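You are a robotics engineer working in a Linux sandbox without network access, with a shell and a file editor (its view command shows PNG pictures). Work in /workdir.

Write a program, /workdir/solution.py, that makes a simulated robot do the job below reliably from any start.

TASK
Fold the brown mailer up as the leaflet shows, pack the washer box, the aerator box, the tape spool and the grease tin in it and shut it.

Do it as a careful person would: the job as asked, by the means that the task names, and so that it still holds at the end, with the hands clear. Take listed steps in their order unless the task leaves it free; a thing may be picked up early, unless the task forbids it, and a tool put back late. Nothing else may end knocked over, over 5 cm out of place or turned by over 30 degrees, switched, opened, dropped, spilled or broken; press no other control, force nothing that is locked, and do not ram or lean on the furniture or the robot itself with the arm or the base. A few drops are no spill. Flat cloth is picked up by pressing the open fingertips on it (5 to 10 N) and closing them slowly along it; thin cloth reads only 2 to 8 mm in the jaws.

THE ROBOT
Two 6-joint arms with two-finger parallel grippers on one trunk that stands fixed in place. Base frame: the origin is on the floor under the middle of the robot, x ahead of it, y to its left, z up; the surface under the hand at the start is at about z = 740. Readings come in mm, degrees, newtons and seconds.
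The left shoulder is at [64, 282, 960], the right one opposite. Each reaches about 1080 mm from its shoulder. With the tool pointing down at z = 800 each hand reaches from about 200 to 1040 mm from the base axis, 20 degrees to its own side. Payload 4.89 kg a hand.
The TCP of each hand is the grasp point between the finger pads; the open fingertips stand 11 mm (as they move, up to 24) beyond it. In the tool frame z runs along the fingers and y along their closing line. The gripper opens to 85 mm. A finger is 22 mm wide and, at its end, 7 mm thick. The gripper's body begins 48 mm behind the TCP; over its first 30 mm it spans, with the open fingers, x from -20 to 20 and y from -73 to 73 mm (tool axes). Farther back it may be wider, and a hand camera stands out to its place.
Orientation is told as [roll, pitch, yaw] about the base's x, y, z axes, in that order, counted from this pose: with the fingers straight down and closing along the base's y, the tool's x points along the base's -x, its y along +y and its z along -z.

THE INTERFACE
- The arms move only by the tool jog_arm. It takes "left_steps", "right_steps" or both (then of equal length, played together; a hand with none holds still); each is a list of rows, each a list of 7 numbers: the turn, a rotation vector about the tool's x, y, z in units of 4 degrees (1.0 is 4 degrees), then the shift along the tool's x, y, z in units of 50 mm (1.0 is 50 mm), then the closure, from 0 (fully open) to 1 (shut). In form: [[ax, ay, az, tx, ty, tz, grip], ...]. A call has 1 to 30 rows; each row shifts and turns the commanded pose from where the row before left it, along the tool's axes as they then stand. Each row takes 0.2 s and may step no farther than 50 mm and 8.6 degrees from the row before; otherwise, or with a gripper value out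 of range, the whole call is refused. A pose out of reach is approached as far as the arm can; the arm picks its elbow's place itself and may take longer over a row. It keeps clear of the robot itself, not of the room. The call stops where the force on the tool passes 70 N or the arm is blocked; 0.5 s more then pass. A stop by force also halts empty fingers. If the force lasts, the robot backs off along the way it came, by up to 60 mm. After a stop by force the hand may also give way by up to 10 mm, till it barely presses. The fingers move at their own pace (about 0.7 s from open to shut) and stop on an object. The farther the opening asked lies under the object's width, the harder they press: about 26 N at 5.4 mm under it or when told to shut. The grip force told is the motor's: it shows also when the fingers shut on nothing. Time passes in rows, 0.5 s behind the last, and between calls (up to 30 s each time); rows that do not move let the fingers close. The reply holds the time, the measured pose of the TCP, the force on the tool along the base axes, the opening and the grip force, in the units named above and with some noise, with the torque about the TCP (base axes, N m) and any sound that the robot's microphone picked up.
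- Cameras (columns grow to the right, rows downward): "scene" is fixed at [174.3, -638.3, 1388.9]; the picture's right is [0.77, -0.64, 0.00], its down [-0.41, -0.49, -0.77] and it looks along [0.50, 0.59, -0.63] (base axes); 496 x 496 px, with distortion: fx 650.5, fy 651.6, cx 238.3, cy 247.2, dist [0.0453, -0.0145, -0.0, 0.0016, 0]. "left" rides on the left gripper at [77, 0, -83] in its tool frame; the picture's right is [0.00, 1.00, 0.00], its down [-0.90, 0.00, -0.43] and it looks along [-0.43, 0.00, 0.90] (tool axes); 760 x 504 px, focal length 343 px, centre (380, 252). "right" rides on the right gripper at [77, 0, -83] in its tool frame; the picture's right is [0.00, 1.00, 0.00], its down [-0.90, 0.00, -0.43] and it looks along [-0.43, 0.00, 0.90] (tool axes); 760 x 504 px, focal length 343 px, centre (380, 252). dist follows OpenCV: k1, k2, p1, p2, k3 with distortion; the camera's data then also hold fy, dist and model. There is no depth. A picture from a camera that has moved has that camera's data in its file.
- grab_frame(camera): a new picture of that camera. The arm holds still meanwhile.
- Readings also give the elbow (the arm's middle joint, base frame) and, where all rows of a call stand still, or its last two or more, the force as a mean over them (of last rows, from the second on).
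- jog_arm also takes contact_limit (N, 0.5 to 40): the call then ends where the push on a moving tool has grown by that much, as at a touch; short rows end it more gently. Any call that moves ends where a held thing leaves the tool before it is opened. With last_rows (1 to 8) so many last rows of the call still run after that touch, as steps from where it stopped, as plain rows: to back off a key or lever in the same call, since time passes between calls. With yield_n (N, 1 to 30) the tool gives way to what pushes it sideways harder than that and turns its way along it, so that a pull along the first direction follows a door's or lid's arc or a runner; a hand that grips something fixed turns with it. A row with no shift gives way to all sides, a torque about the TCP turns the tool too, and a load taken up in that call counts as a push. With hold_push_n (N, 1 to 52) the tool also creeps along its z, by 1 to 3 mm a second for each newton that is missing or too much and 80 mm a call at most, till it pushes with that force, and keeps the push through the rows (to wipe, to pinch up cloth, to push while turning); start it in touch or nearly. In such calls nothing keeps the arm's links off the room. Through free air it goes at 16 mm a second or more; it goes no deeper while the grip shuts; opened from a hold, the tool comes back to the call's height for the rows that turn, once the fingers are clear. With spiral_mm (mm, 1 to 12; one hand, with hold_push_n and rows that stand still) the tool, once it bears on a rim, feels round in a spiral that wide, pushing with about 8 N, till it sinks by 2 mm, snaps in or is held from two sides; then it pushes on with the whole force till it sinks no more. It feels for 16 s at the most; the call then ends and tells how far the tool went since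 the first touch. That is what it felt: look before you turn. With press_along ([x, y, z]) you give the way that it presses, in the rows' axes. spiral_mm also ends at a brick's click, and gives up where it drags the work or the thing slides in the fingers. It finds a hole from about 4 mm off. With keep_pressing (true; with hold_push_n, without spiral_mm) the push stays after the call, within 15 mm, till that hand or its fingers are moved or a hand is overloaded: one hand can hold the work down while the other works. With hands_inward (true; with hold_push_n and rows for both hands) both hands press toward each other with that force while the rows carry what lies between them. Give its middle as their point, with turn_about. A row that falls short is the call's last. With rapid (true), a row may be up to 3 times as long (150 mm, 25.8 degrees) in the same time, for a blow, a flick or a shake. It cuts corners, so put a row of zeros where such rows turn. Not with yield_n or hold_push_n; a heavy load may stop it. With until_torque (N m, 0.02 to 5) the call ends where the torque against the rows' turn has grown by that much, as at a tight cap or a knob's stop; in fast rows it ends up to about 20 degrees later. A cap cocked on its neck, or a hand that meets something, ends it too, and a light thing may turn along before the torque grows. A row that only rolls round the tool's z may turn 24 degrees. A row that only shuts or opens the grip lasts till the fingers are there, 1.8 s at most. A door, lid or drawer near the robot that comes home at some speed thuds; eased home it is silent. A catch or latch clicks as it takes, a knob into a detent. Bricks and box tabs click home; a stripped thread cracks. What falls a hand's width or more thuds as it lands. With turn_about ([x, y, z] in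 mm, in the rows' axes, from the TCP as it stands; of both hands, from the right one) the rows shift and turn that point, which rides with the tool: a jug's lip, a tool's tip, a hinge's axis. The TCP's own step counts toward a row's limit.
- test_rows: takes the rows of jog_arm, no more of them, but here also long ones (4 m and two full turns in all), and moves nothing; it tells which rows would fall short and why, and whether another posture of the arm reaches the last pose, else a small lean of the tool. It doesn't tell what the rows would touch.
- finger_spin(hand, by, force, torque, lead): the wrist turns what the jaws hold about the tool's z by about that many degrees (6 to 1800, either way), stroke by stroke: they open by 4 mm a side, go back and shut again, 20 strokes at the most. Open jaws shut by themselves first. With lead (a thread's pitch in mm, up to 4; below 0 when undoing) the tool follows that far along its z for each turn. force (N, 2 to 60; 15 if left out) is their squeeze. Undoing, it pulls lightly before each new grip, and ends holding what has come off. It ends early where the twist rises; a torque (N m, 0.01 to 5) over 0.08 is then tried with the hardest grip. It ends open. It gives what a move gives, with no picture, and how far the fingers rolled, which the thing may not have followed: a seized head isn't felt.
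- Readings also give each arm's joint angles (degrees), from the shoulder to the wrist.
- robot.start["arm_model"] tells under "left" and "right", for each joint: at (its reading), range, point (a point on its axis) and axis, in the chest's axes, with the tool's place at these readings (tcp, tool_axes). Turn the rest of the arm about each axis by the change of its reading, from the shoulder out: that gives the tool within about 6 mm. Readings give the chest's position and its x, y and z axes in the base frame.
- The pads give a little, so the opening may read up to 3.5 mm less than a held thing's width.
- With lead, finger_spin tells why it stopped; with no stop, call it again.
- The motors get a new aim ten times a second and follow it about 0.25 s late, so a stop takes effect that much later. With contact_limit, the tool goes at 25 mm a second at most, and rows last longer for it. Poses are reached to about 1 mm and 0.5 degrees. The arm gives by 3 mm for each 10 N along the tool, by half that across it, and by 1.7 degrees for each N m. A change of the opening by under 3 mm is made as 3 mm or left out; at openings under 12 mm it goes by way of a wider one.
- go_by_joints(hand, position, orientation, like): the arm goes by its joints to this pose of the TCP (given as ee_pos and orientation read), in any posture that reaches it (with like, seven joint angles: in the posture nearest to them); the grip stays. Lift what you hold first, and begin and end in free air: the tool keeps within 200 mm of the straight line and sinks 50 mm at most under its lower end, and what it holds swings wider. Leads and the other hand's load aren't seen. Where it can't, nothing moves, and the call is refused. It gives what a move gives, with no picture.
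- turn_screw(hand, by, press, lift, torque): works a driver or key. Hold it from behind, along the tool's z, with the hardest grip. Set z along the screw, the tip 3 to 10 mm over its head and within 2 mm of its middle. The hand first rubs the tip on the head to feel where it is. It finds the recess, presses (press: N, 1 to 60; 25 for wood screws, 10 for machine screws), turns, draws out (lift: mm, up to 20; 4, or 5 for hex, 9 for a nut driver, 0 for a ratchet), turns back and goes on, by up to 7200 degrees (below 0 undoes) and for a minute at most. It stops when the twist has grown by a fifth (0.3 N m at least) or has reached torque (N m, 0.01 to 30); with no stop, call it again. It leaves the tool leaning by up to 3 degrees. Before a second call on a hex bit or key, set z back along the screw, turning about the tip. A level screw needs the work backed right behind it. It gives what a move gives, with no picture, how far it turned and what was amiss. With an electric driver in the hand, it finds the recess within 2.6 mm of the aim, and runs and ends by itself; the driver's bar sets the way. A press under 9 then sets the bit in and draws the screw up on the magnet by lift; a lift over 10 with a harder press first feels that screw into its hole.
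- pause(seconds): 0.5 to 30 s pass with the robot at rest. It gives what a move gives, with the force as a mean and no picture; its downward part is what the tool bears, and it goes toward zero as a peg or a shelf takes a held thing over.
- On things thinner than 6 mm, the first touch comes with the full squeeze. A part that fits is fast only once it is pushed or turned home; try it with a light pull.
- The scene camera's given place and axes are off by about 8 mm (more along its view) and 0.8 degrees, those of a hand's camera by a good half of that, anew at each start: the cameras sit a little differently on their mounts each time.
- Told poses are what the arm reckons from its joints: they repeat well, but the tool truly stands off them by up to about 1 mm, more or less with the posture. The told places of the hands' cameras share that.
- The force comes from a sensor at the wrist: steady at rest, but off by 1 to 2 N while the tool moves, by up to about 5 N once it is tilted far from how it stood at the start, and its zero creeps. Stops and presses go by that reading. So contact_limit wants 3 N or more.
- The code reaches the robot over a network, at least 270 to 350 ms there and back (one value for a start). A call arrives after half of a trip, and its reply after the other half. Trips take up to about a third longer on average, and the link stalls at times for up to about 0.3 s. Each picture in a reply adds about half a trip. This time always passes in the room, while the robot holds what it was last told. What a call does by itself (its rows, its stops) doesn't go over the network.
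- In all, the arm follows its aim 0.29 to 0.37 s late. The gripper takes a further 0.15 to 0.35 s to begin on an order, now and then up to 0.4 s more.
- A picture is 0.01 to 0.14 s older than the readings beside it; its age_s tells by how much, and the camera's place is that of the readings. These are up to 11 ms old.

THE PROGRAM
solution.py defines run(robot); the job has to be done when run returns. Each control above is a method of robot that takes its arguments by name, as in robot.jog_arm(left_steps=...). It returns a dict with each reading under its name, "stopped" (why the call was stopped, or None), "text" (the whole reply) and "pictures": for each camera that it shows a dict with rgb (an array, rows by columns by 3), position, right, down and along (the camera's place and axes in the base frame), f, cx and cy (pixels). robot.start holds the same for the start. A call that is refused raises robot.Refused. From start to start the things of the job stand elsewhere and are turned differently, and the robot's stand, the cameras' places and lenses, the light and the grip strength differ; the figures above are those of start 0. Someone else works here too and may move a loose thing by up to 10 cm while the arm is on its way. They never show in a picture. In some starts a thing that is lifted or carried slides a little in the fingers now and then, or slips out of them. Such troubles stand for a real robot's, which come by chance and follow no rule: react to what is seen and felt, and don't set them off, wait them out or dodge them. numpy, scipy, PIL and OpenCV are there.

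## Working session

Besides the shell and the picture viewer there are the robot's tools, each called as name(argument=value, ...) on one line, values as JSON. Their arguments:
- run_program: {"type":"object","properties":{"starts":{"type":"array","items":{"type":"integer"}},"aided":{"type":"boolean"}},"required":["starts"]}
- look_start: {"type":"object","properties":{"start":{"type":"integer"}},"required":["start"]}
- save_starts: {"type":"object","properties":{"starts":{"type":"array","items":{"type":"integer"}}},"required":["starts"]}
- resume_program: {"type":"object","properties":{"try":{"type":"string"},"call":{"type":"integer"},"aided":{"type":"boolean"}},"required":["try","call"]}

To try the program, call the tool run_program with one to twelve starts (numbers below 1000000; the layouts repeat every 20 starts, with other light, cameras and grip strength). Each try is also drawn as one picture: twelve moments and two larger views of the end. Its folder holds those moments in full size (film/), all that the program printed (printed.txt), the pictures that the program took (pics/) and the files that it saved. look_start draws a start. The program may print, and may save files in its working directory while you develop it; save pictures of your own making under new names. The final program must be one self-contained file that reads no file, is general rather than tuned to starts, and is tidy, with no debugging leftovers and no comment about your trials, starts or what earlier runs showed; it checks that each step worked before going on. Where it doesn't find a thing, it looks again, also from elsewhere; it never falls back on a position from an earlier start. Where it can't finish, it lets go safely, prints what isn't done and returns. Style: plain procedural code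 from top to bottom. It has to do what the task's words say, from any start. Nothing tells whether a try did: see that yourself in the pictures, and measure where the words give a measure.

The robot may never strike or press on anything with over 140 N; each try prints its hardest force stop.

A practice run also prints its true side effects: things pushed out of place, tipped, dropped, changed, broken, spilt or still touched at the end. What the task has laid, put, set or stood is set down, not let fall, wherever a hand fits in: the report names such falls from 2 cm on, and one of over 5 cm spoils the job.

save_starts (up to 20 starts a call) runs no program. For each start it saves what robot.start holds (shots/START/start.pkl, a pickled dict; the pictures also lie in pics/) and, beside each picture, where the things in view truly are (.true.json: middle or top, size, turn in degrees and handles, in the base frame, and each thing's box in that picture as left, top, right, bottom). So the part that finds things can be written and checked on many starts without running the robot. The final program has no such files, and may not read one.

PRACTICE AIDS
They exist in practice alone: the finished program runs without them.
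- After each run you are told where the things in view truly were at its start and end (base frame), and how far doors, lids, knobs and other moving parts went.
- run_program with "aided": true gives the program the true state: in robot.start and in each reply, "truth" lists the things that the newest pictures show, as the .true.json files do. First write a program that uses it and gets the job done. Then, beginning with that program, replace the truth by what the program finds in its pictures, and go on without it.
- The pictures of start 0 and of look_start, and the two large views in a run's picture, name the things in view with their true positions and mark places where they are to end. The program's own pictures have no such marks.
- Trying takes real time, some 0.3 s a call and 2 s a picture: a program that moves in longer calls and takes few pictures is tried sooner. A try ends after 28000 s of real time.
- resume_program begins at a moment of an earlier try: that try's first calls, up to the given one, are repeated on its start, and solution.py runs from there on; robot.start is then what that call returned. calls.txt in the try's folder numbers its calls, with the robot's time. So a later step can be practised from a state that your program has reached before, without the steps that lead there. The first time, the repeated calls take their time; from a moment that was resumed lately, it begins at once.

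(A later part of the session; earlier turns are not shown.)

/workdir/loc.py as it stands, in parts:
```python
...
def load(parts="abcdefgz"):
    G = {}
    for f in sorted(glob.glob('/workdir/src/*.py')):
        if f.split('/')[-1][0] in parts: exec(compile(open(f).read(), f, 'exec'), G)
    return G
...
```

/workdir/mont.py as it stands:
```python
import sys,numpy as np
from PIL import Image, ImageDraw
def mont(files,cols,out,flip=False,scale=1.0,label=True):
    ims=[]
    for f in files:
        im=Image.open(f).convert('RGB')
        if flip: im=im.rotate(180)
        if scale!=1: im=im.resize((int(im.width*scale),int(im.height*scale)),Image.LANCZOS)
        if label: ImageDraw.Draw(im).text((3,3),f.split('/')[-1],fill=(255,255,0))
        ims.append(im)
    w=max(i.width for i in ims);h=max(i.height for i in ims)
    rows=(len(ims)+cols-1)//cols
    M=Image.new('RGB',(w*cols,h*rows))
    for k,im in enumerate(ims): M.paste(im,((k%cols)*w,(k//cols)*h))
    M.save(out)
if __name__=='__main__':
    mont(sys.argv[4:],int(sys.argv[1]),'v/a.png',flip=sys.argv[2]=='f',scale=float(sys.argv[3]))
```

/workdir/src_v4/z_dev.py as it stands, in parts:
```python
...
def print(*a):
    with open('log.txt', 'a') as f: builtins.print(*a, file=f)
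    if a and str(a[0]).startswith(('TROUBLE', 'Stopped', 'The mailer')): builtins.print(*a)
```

View /workdir/v/b.png

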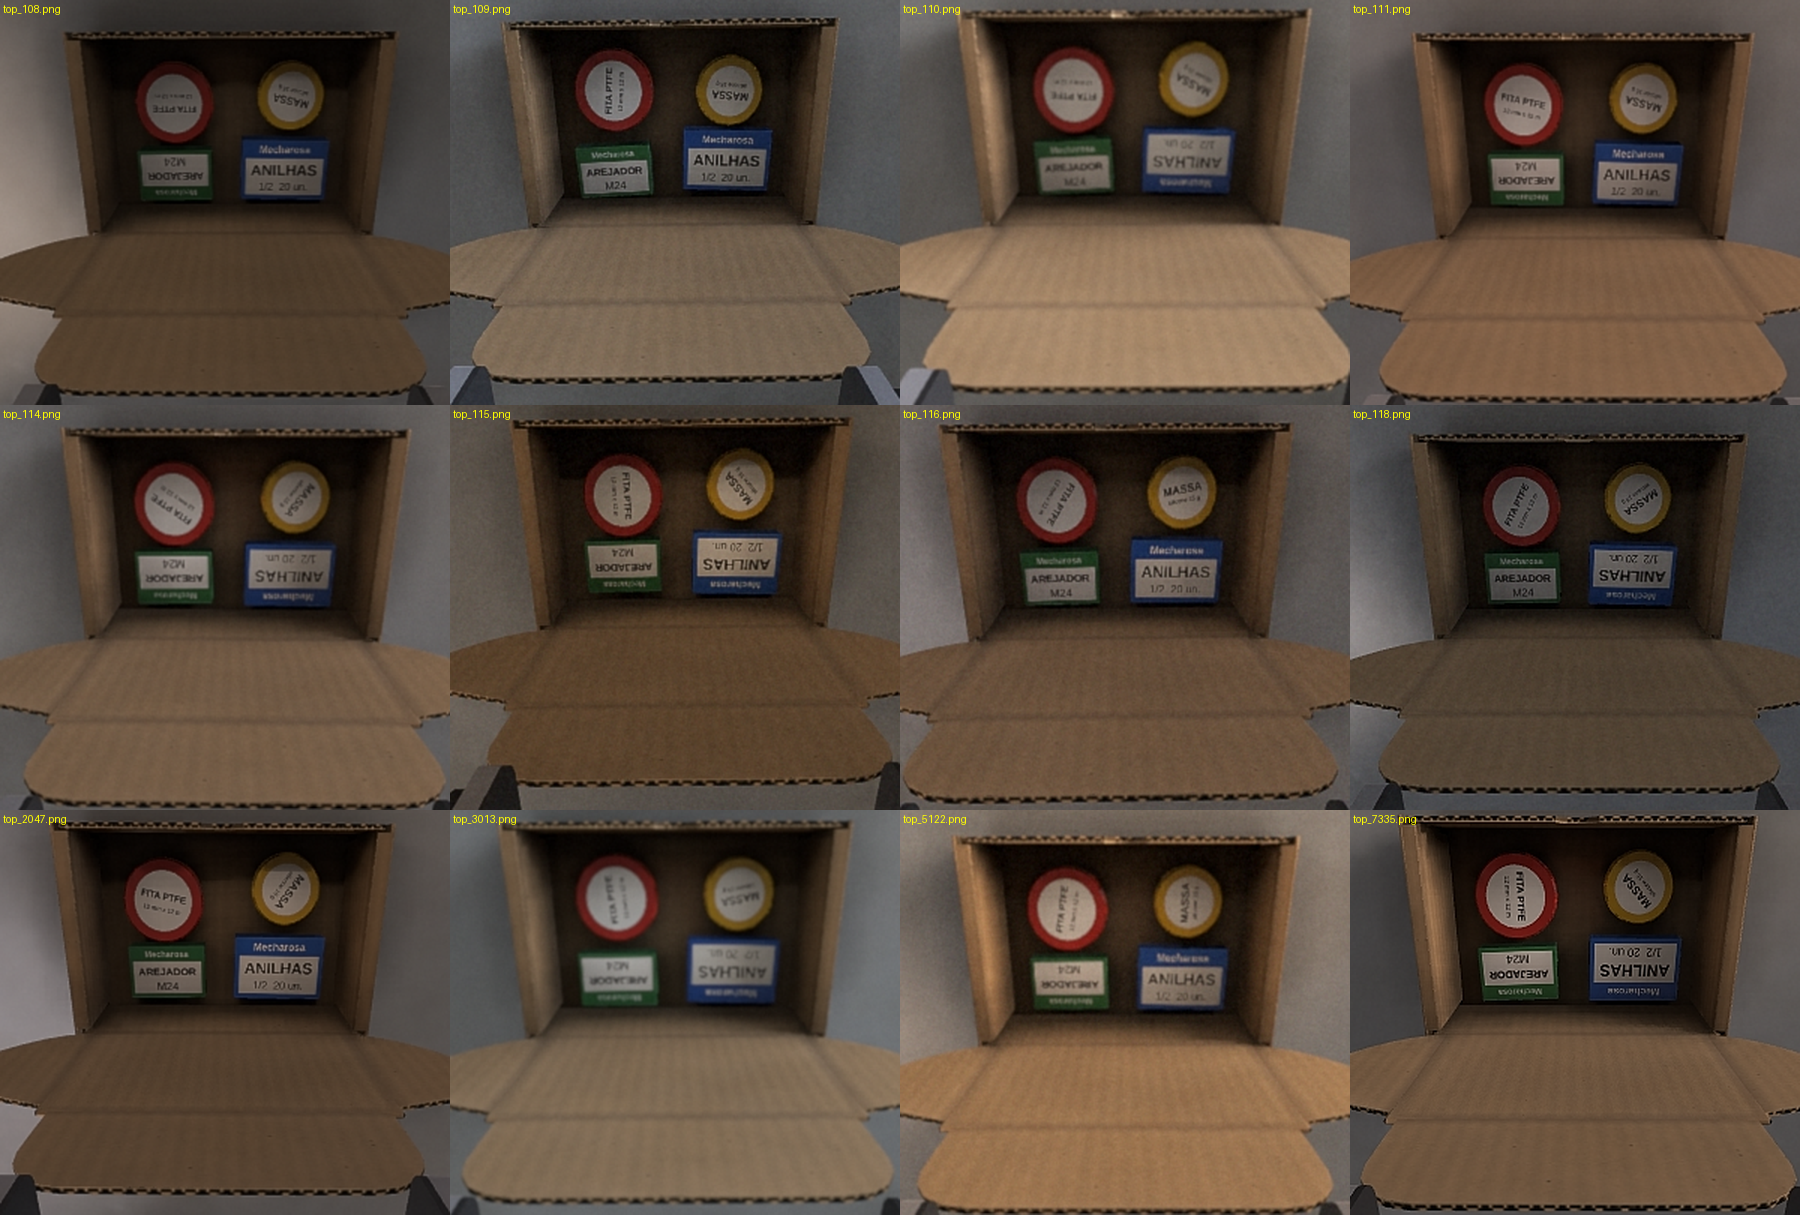

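View /workdir/v/a.png

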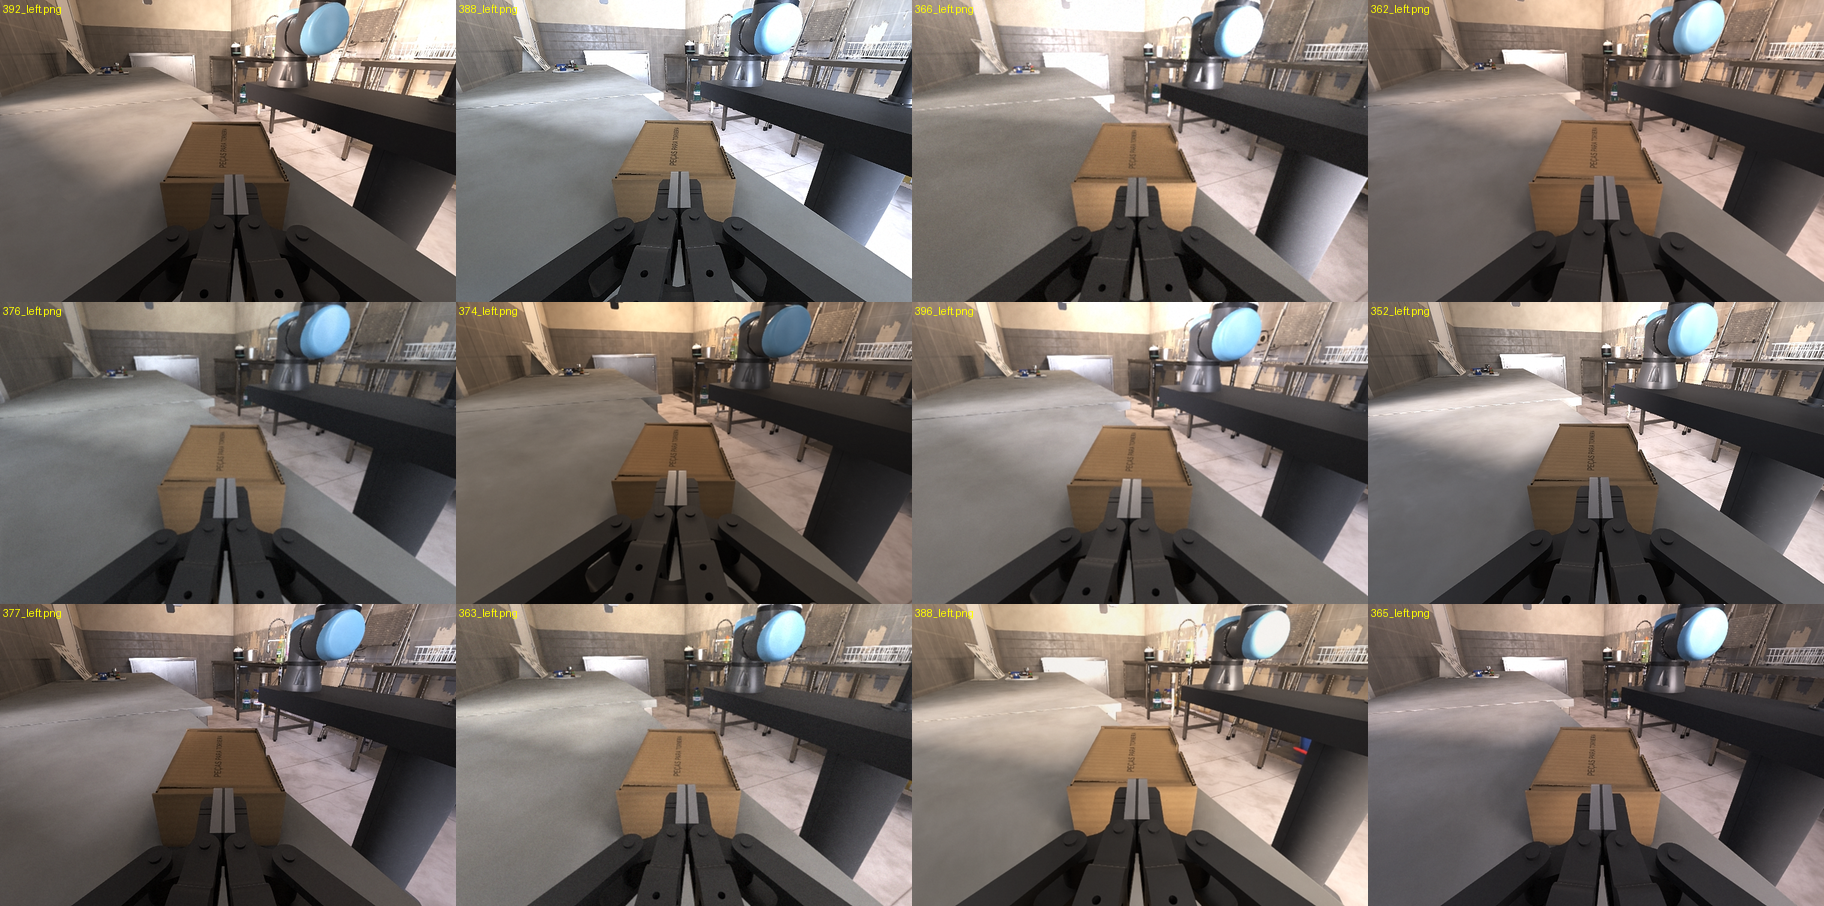

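```bash
cd /workdir; cat > events.py <<'E'
import sys,glob,json,numpy as np
import solution as P
from PIL import Image
for d in sorted(glob.glob('runs/044_start*')+glob.glob('runs/045_start*')):
    s=''
    for j in sorted(glob.glob(d+'/pics/*.json')):
        if 'scene' in j: continue
        n=int(j.split('/')[-1][:3])
        if n==0: continue
        c=json.load(open(j)); p=c['position']
        hand='l' if 'left' in j else 'r'
        h=p[2]-740
        if 130<h<200: k='c'
        elif abs(h-384)<3: k='S'
        elif abs(h-364)<3 and abs(p[1])<40: k='T'
        elif abs(h-374)<3: k='f'
        else: k='.'
        s+=k
    print(d[5:].ljust(14),s)
E
python3 events.py; python3 mont.py 4 n 0.6 $(ls runs/045_start116/pics/*.png | tail -15 | head -12)
```

```text
044_start100   .....f..f.ccccccffccffccff.......TcTcTScTcTcT..c
044_start101   .....f..f.ccccccccffccffccff.......TcTcScTcTcT..c
044_start102   .....f..f.ccccccccffccffccff.......TcTcTcTcT..c
044_start103   .....f..f.ccccccffccffccff........TcTcTcTcT..c
044_start104   .....f..f.ccccffccffccff.......TcTcTcTcT..c
044_start105   .....f..f.ccccccccffccffccff.......TcTcTcTcT..c
044_start106   .....f..f.ccccccccffccffccffccff.......TcTcTcTcT..c
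044_start107   .....f....ccccccf.ccf.ccf.ccf........TcTcTcccTcT..c
044_start112   .....f..f.ccccccffccffccff.......TcTcTcTcT..c
044_start113   .....f..f.ccccccffccffccff.......TcTcTcTcT..c
044_start117   .....f..f.ccccccccccffccffccffccff.......TcTcTcTcT..c
044_start119   .....f..f.ccccccffccffccffccff.......TcTcTcTcT..c
045_start108   .....f..f.ccccccccffcc.fccff.......TcTccScTcTcT..c
045_start109   .....f..f.ccccccccffccffccffccff.......TcTcTcTcT..c
045_start110   .....f..f.ccccccffccffccff.......TcTcTcTcT..c
045_start111   .....f..f.ccccccffccffccff.......TcTcTcTcT..c
045_start114   .....f..f.ccccccccffccffccff.......TcTcTcTcT..c
045_start115   .....f..f.ccccccccffccffccff.......TcTcTcTcT..c
045_start116   .....f..f.ccccccffccffccffccff.......TcTcTScTcTcT..c
045_start118   .....f..f.ccccffccffccff.......TcTcTcTcT..c
045_start2047  .....f..f.ccccffccffccffccff.......TcTcTcccTcT..c
045_start3013  .....f..f.ccccccffccffccff.......TcTcTcTcT..c
045_start5122  .....f..f.ccccccccffccffccff.......TcTcTcTcccT..c
045_start7335  .....f..f.ccccccffccffccff.......TcTcTcTcT..c
```

View /workdir/v/a.png

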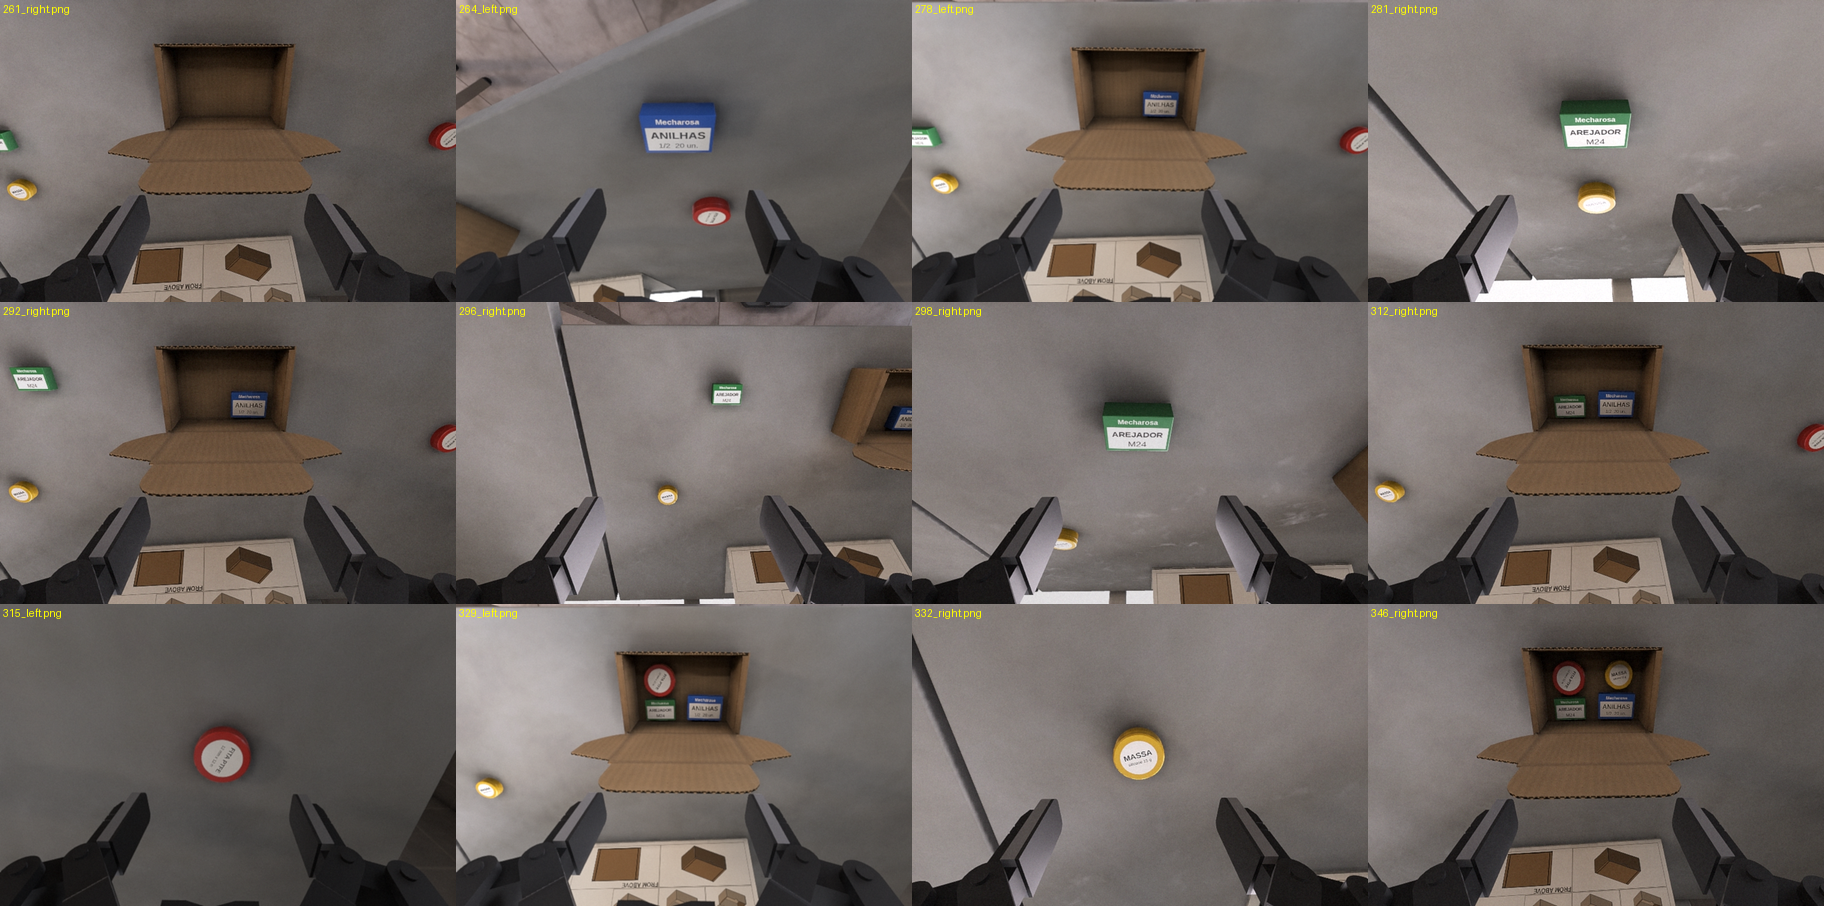

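```bash
cd /workdir; python3 - <<'E'
import glob,mont
def pics(d): return [p for p in sorted(glob.glob('runs/%s/pics/*.png'%d)) if 'scene' not in p and not p.split('/')[-1].startswith('000')]
a=pics('044_start101')[37:42]; b=pics('045_start108')[37:42]; c=pics('044_start117')[10:20]
mont.mont(a+b+c,5,'v/a.png',scale=0.5)
print(a,b,c)
E
python3 - <<'E'
import re
for d in ('044_start117','044_start103'):
    L=[l.split() for l in open('/workdir/runs/%s/calls.txt'%d)]
    s='';t0=0
    for l in L[:215]:
        t=float(l[1]); s+=('%s:%s%.1f '%(l[0],{'jog_arm':'','grab_frame':'G','pause':'P'}[l[3]],t-t0)); t0=t
    print(d,s[s.find('70:'):])
E
```

```text
['runs/044_start101/pics/278_left.png', 'runs/044_start101/pics/281_right.png', 'runs/044_start101/pics/285_right.png', 'runs/044_start101/pics/287_right.png', 'runs/044_start101/pics/301_right.png'] ['runs/045_start108/pics/277_left.png', 'runs/045_start108/pics/280_right.png', 'runs/045_start108/pics/288_right.png', 'runs/045_start108/pics/292_right.png', 'runs/045_start108/pics/294_right.png'] ['runs/044_start117/pics/029_right.png', 'runs/044_start117/pics/039_right.png', 'runs/044_start117/pics/041_right.png', 'runs/044_start117/pics/055_right.png', 'runs/044_start117/pics/057_right.png', 'runs/044_start117/pics/070_right.png', 'runs/044_start117/pics/073_left.png', 'runs/044_start117/pics/085_left.png', 'runs/044_start117/pics/088_left.png', 'runs/044_start117/pics/100_left.png']
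044_start117 70:2.2 71:1.8 72:1.9 73:1.8 74:1.3 75:3.2 76:2.1 77:1.5 78:2.0 79:G0.3 80:3.6 81:G0.4 82:G0.5 83:3.7 84:G0.3 85:G0.5 86:3.1 87:6.9 88:3.4 89:1.5 90:1.4 91:2.7 92:G0.4 93:G0.5 94:4.9 95:G0.4 96:G0.5 97:3.1 98:7.0 99:7.0 100:2.6 101:2.2 102:2.4 103:2.0 104:2.9 105:1.6 106:1.3 107:2.4 108:G0.3 109:G0.5 110:3.4 111:G0.4 112:G0.5 113:3.0 114:3.4 115:1.6 116:1.3 117:2.3 118:G0.4 119:G0.5 120:4.6 121:2.0 122:3.2 123:6.7 124:P8.8 125:5.0 126:3.9 127:G0.4 128:6.8 129:1.3 130:5.6 131:P8.8 132:4.6 133:4.0 134:G0.4 135:3.3 136:4.8 137:1.7 138:1.1 139:2.4 140:3.9 141:G0.4 142:3.3 143:2.8 144:4.1 145:P4.9 146:2.1 147:2.2 148:4.1 149:P4.9 150:2.1 151:4.5 152:G0.4 153:3.4 154:1.1 155:4.8 156:1.7 157:1.8 158:4.0 159:1.1 160:2.8 161:4.2 162:P4.8 163:2.2 164:2.1 165:4.2 166:P4.8 167:2.2 168:4.6 169:G0.3 170:3.4 171:2.5 172:1.7 173:2.4 174:3.1 175:P4.9 176:2.1 177:2.2 178:3.9 179:G0.4 180:3.3 181:1.2 182:4.7 183:1.8 184:1.8 185:4.5 186:1.1 187:2.6 188:1.7 189:2.3 190:3.2 191:P4.8 192:2.1 193:2.2 194:4.0 195:G0.3 196:3.3 197:5.4 198:2.8 199:5.3 200:2.0 201:1.7 202:2.2 203:1.5 204:1.4 205:2.5 206:2.0 207:1.9 208:2.2 209:1.8 210:1.3 211:1.7 212:2.8 213:1.1 214:1.2 215:4.6 
044_start103 70:G0.3 71:G0.4 72:3.4 73:G0.2 74:G0.5 75:3.1 76:3.5 77:1.6 78:1.4 79:2.3 80:G0.3 81:G0.5 82:4.5 83:2.0 84:3.1 85:6.8 86:P8.8 87:5.0 88:3.9 89:G0.3 90:6.9 91:1.3 92:5.6 93:P8.8 94:4.6 95:4.0 96:G0.3 97:3.3 98:4.9 99:1.8 100:1.1 101:1.4 102:4.0 103:G0.3 104:3.5 105:2.7 106:4.2 107:P4.8 108:2.2 109:2.2 110:4.1 111:P4.8 112:2.2 113:4.6 114:G0.2 115:3.4 116:1.2 117:4.8 118:1.6 119:1.6 120:4.6 121:1.2 122:2.7 123:4.2 124:P4.8 125:2.2 126:2.2 127:4.1 128:P4.8 129:2.2 130:4.6 131:G0.3 132:3.4 133:2.1 134:4.7 135:4.0 136:G0.3 137:3.4 138:4.8 139:1.8 140:1.1 141:2.7 142:1.8 143:2.4 144:3.2 145:P4.8 146:2.1 147:2.2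 148:3.9 149:G0.3 150:3.4 151:1.2 152:4.8 153:1.6 154:1.5 155:4.7 156:1.1 157:2.6 158:1.8 159:2.3 160:3.2 161:P4.8 162:2.2 163:2.1 164:4.0 165:G0.3 166:3.4 167:5.3 168:2.8 169:5.4 170:1.7 171:1.8 172:2.3 173:1.6 174:1.4 175:2.0 176:2.0 177:1.4 178:2.6 179:1.4 180:2.2 181:1.3 182:1.8 183:2.8 184:1.2 185:1.1 186:4.6 187:1.6 188:1.8 189:3.9 190:1.1 191:4.0 192:1.8 193:1.7 194:2.2 195:1.6 196:1.3 197:2.7 198:1.9 199:2.7 200:2.0 201:1.5 202:1.8 203:1.4 204:1.7 205:2.8 206:1.2 207:1.8 208:2.0 209:3.8 210:2.7 211:3.0 212:G0.3 213:3.6 214:3.6 215:G0.3 
```

View /workdir/v/a.png

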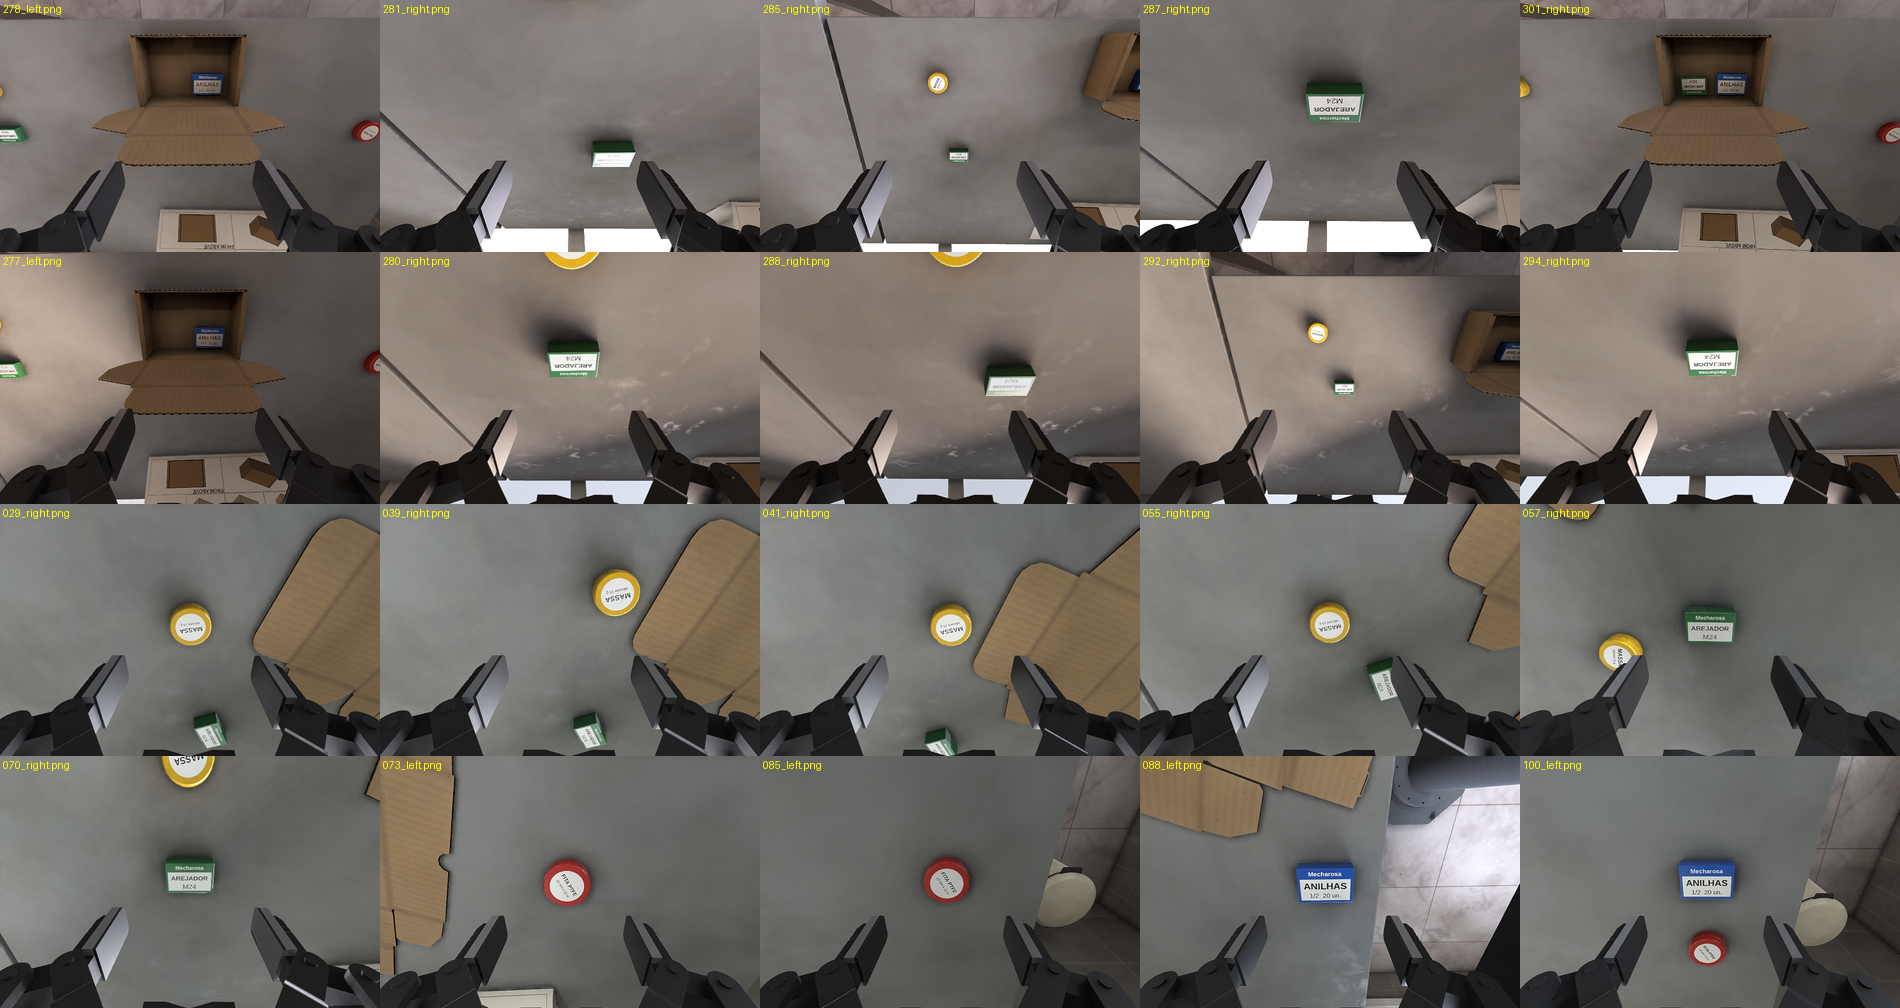

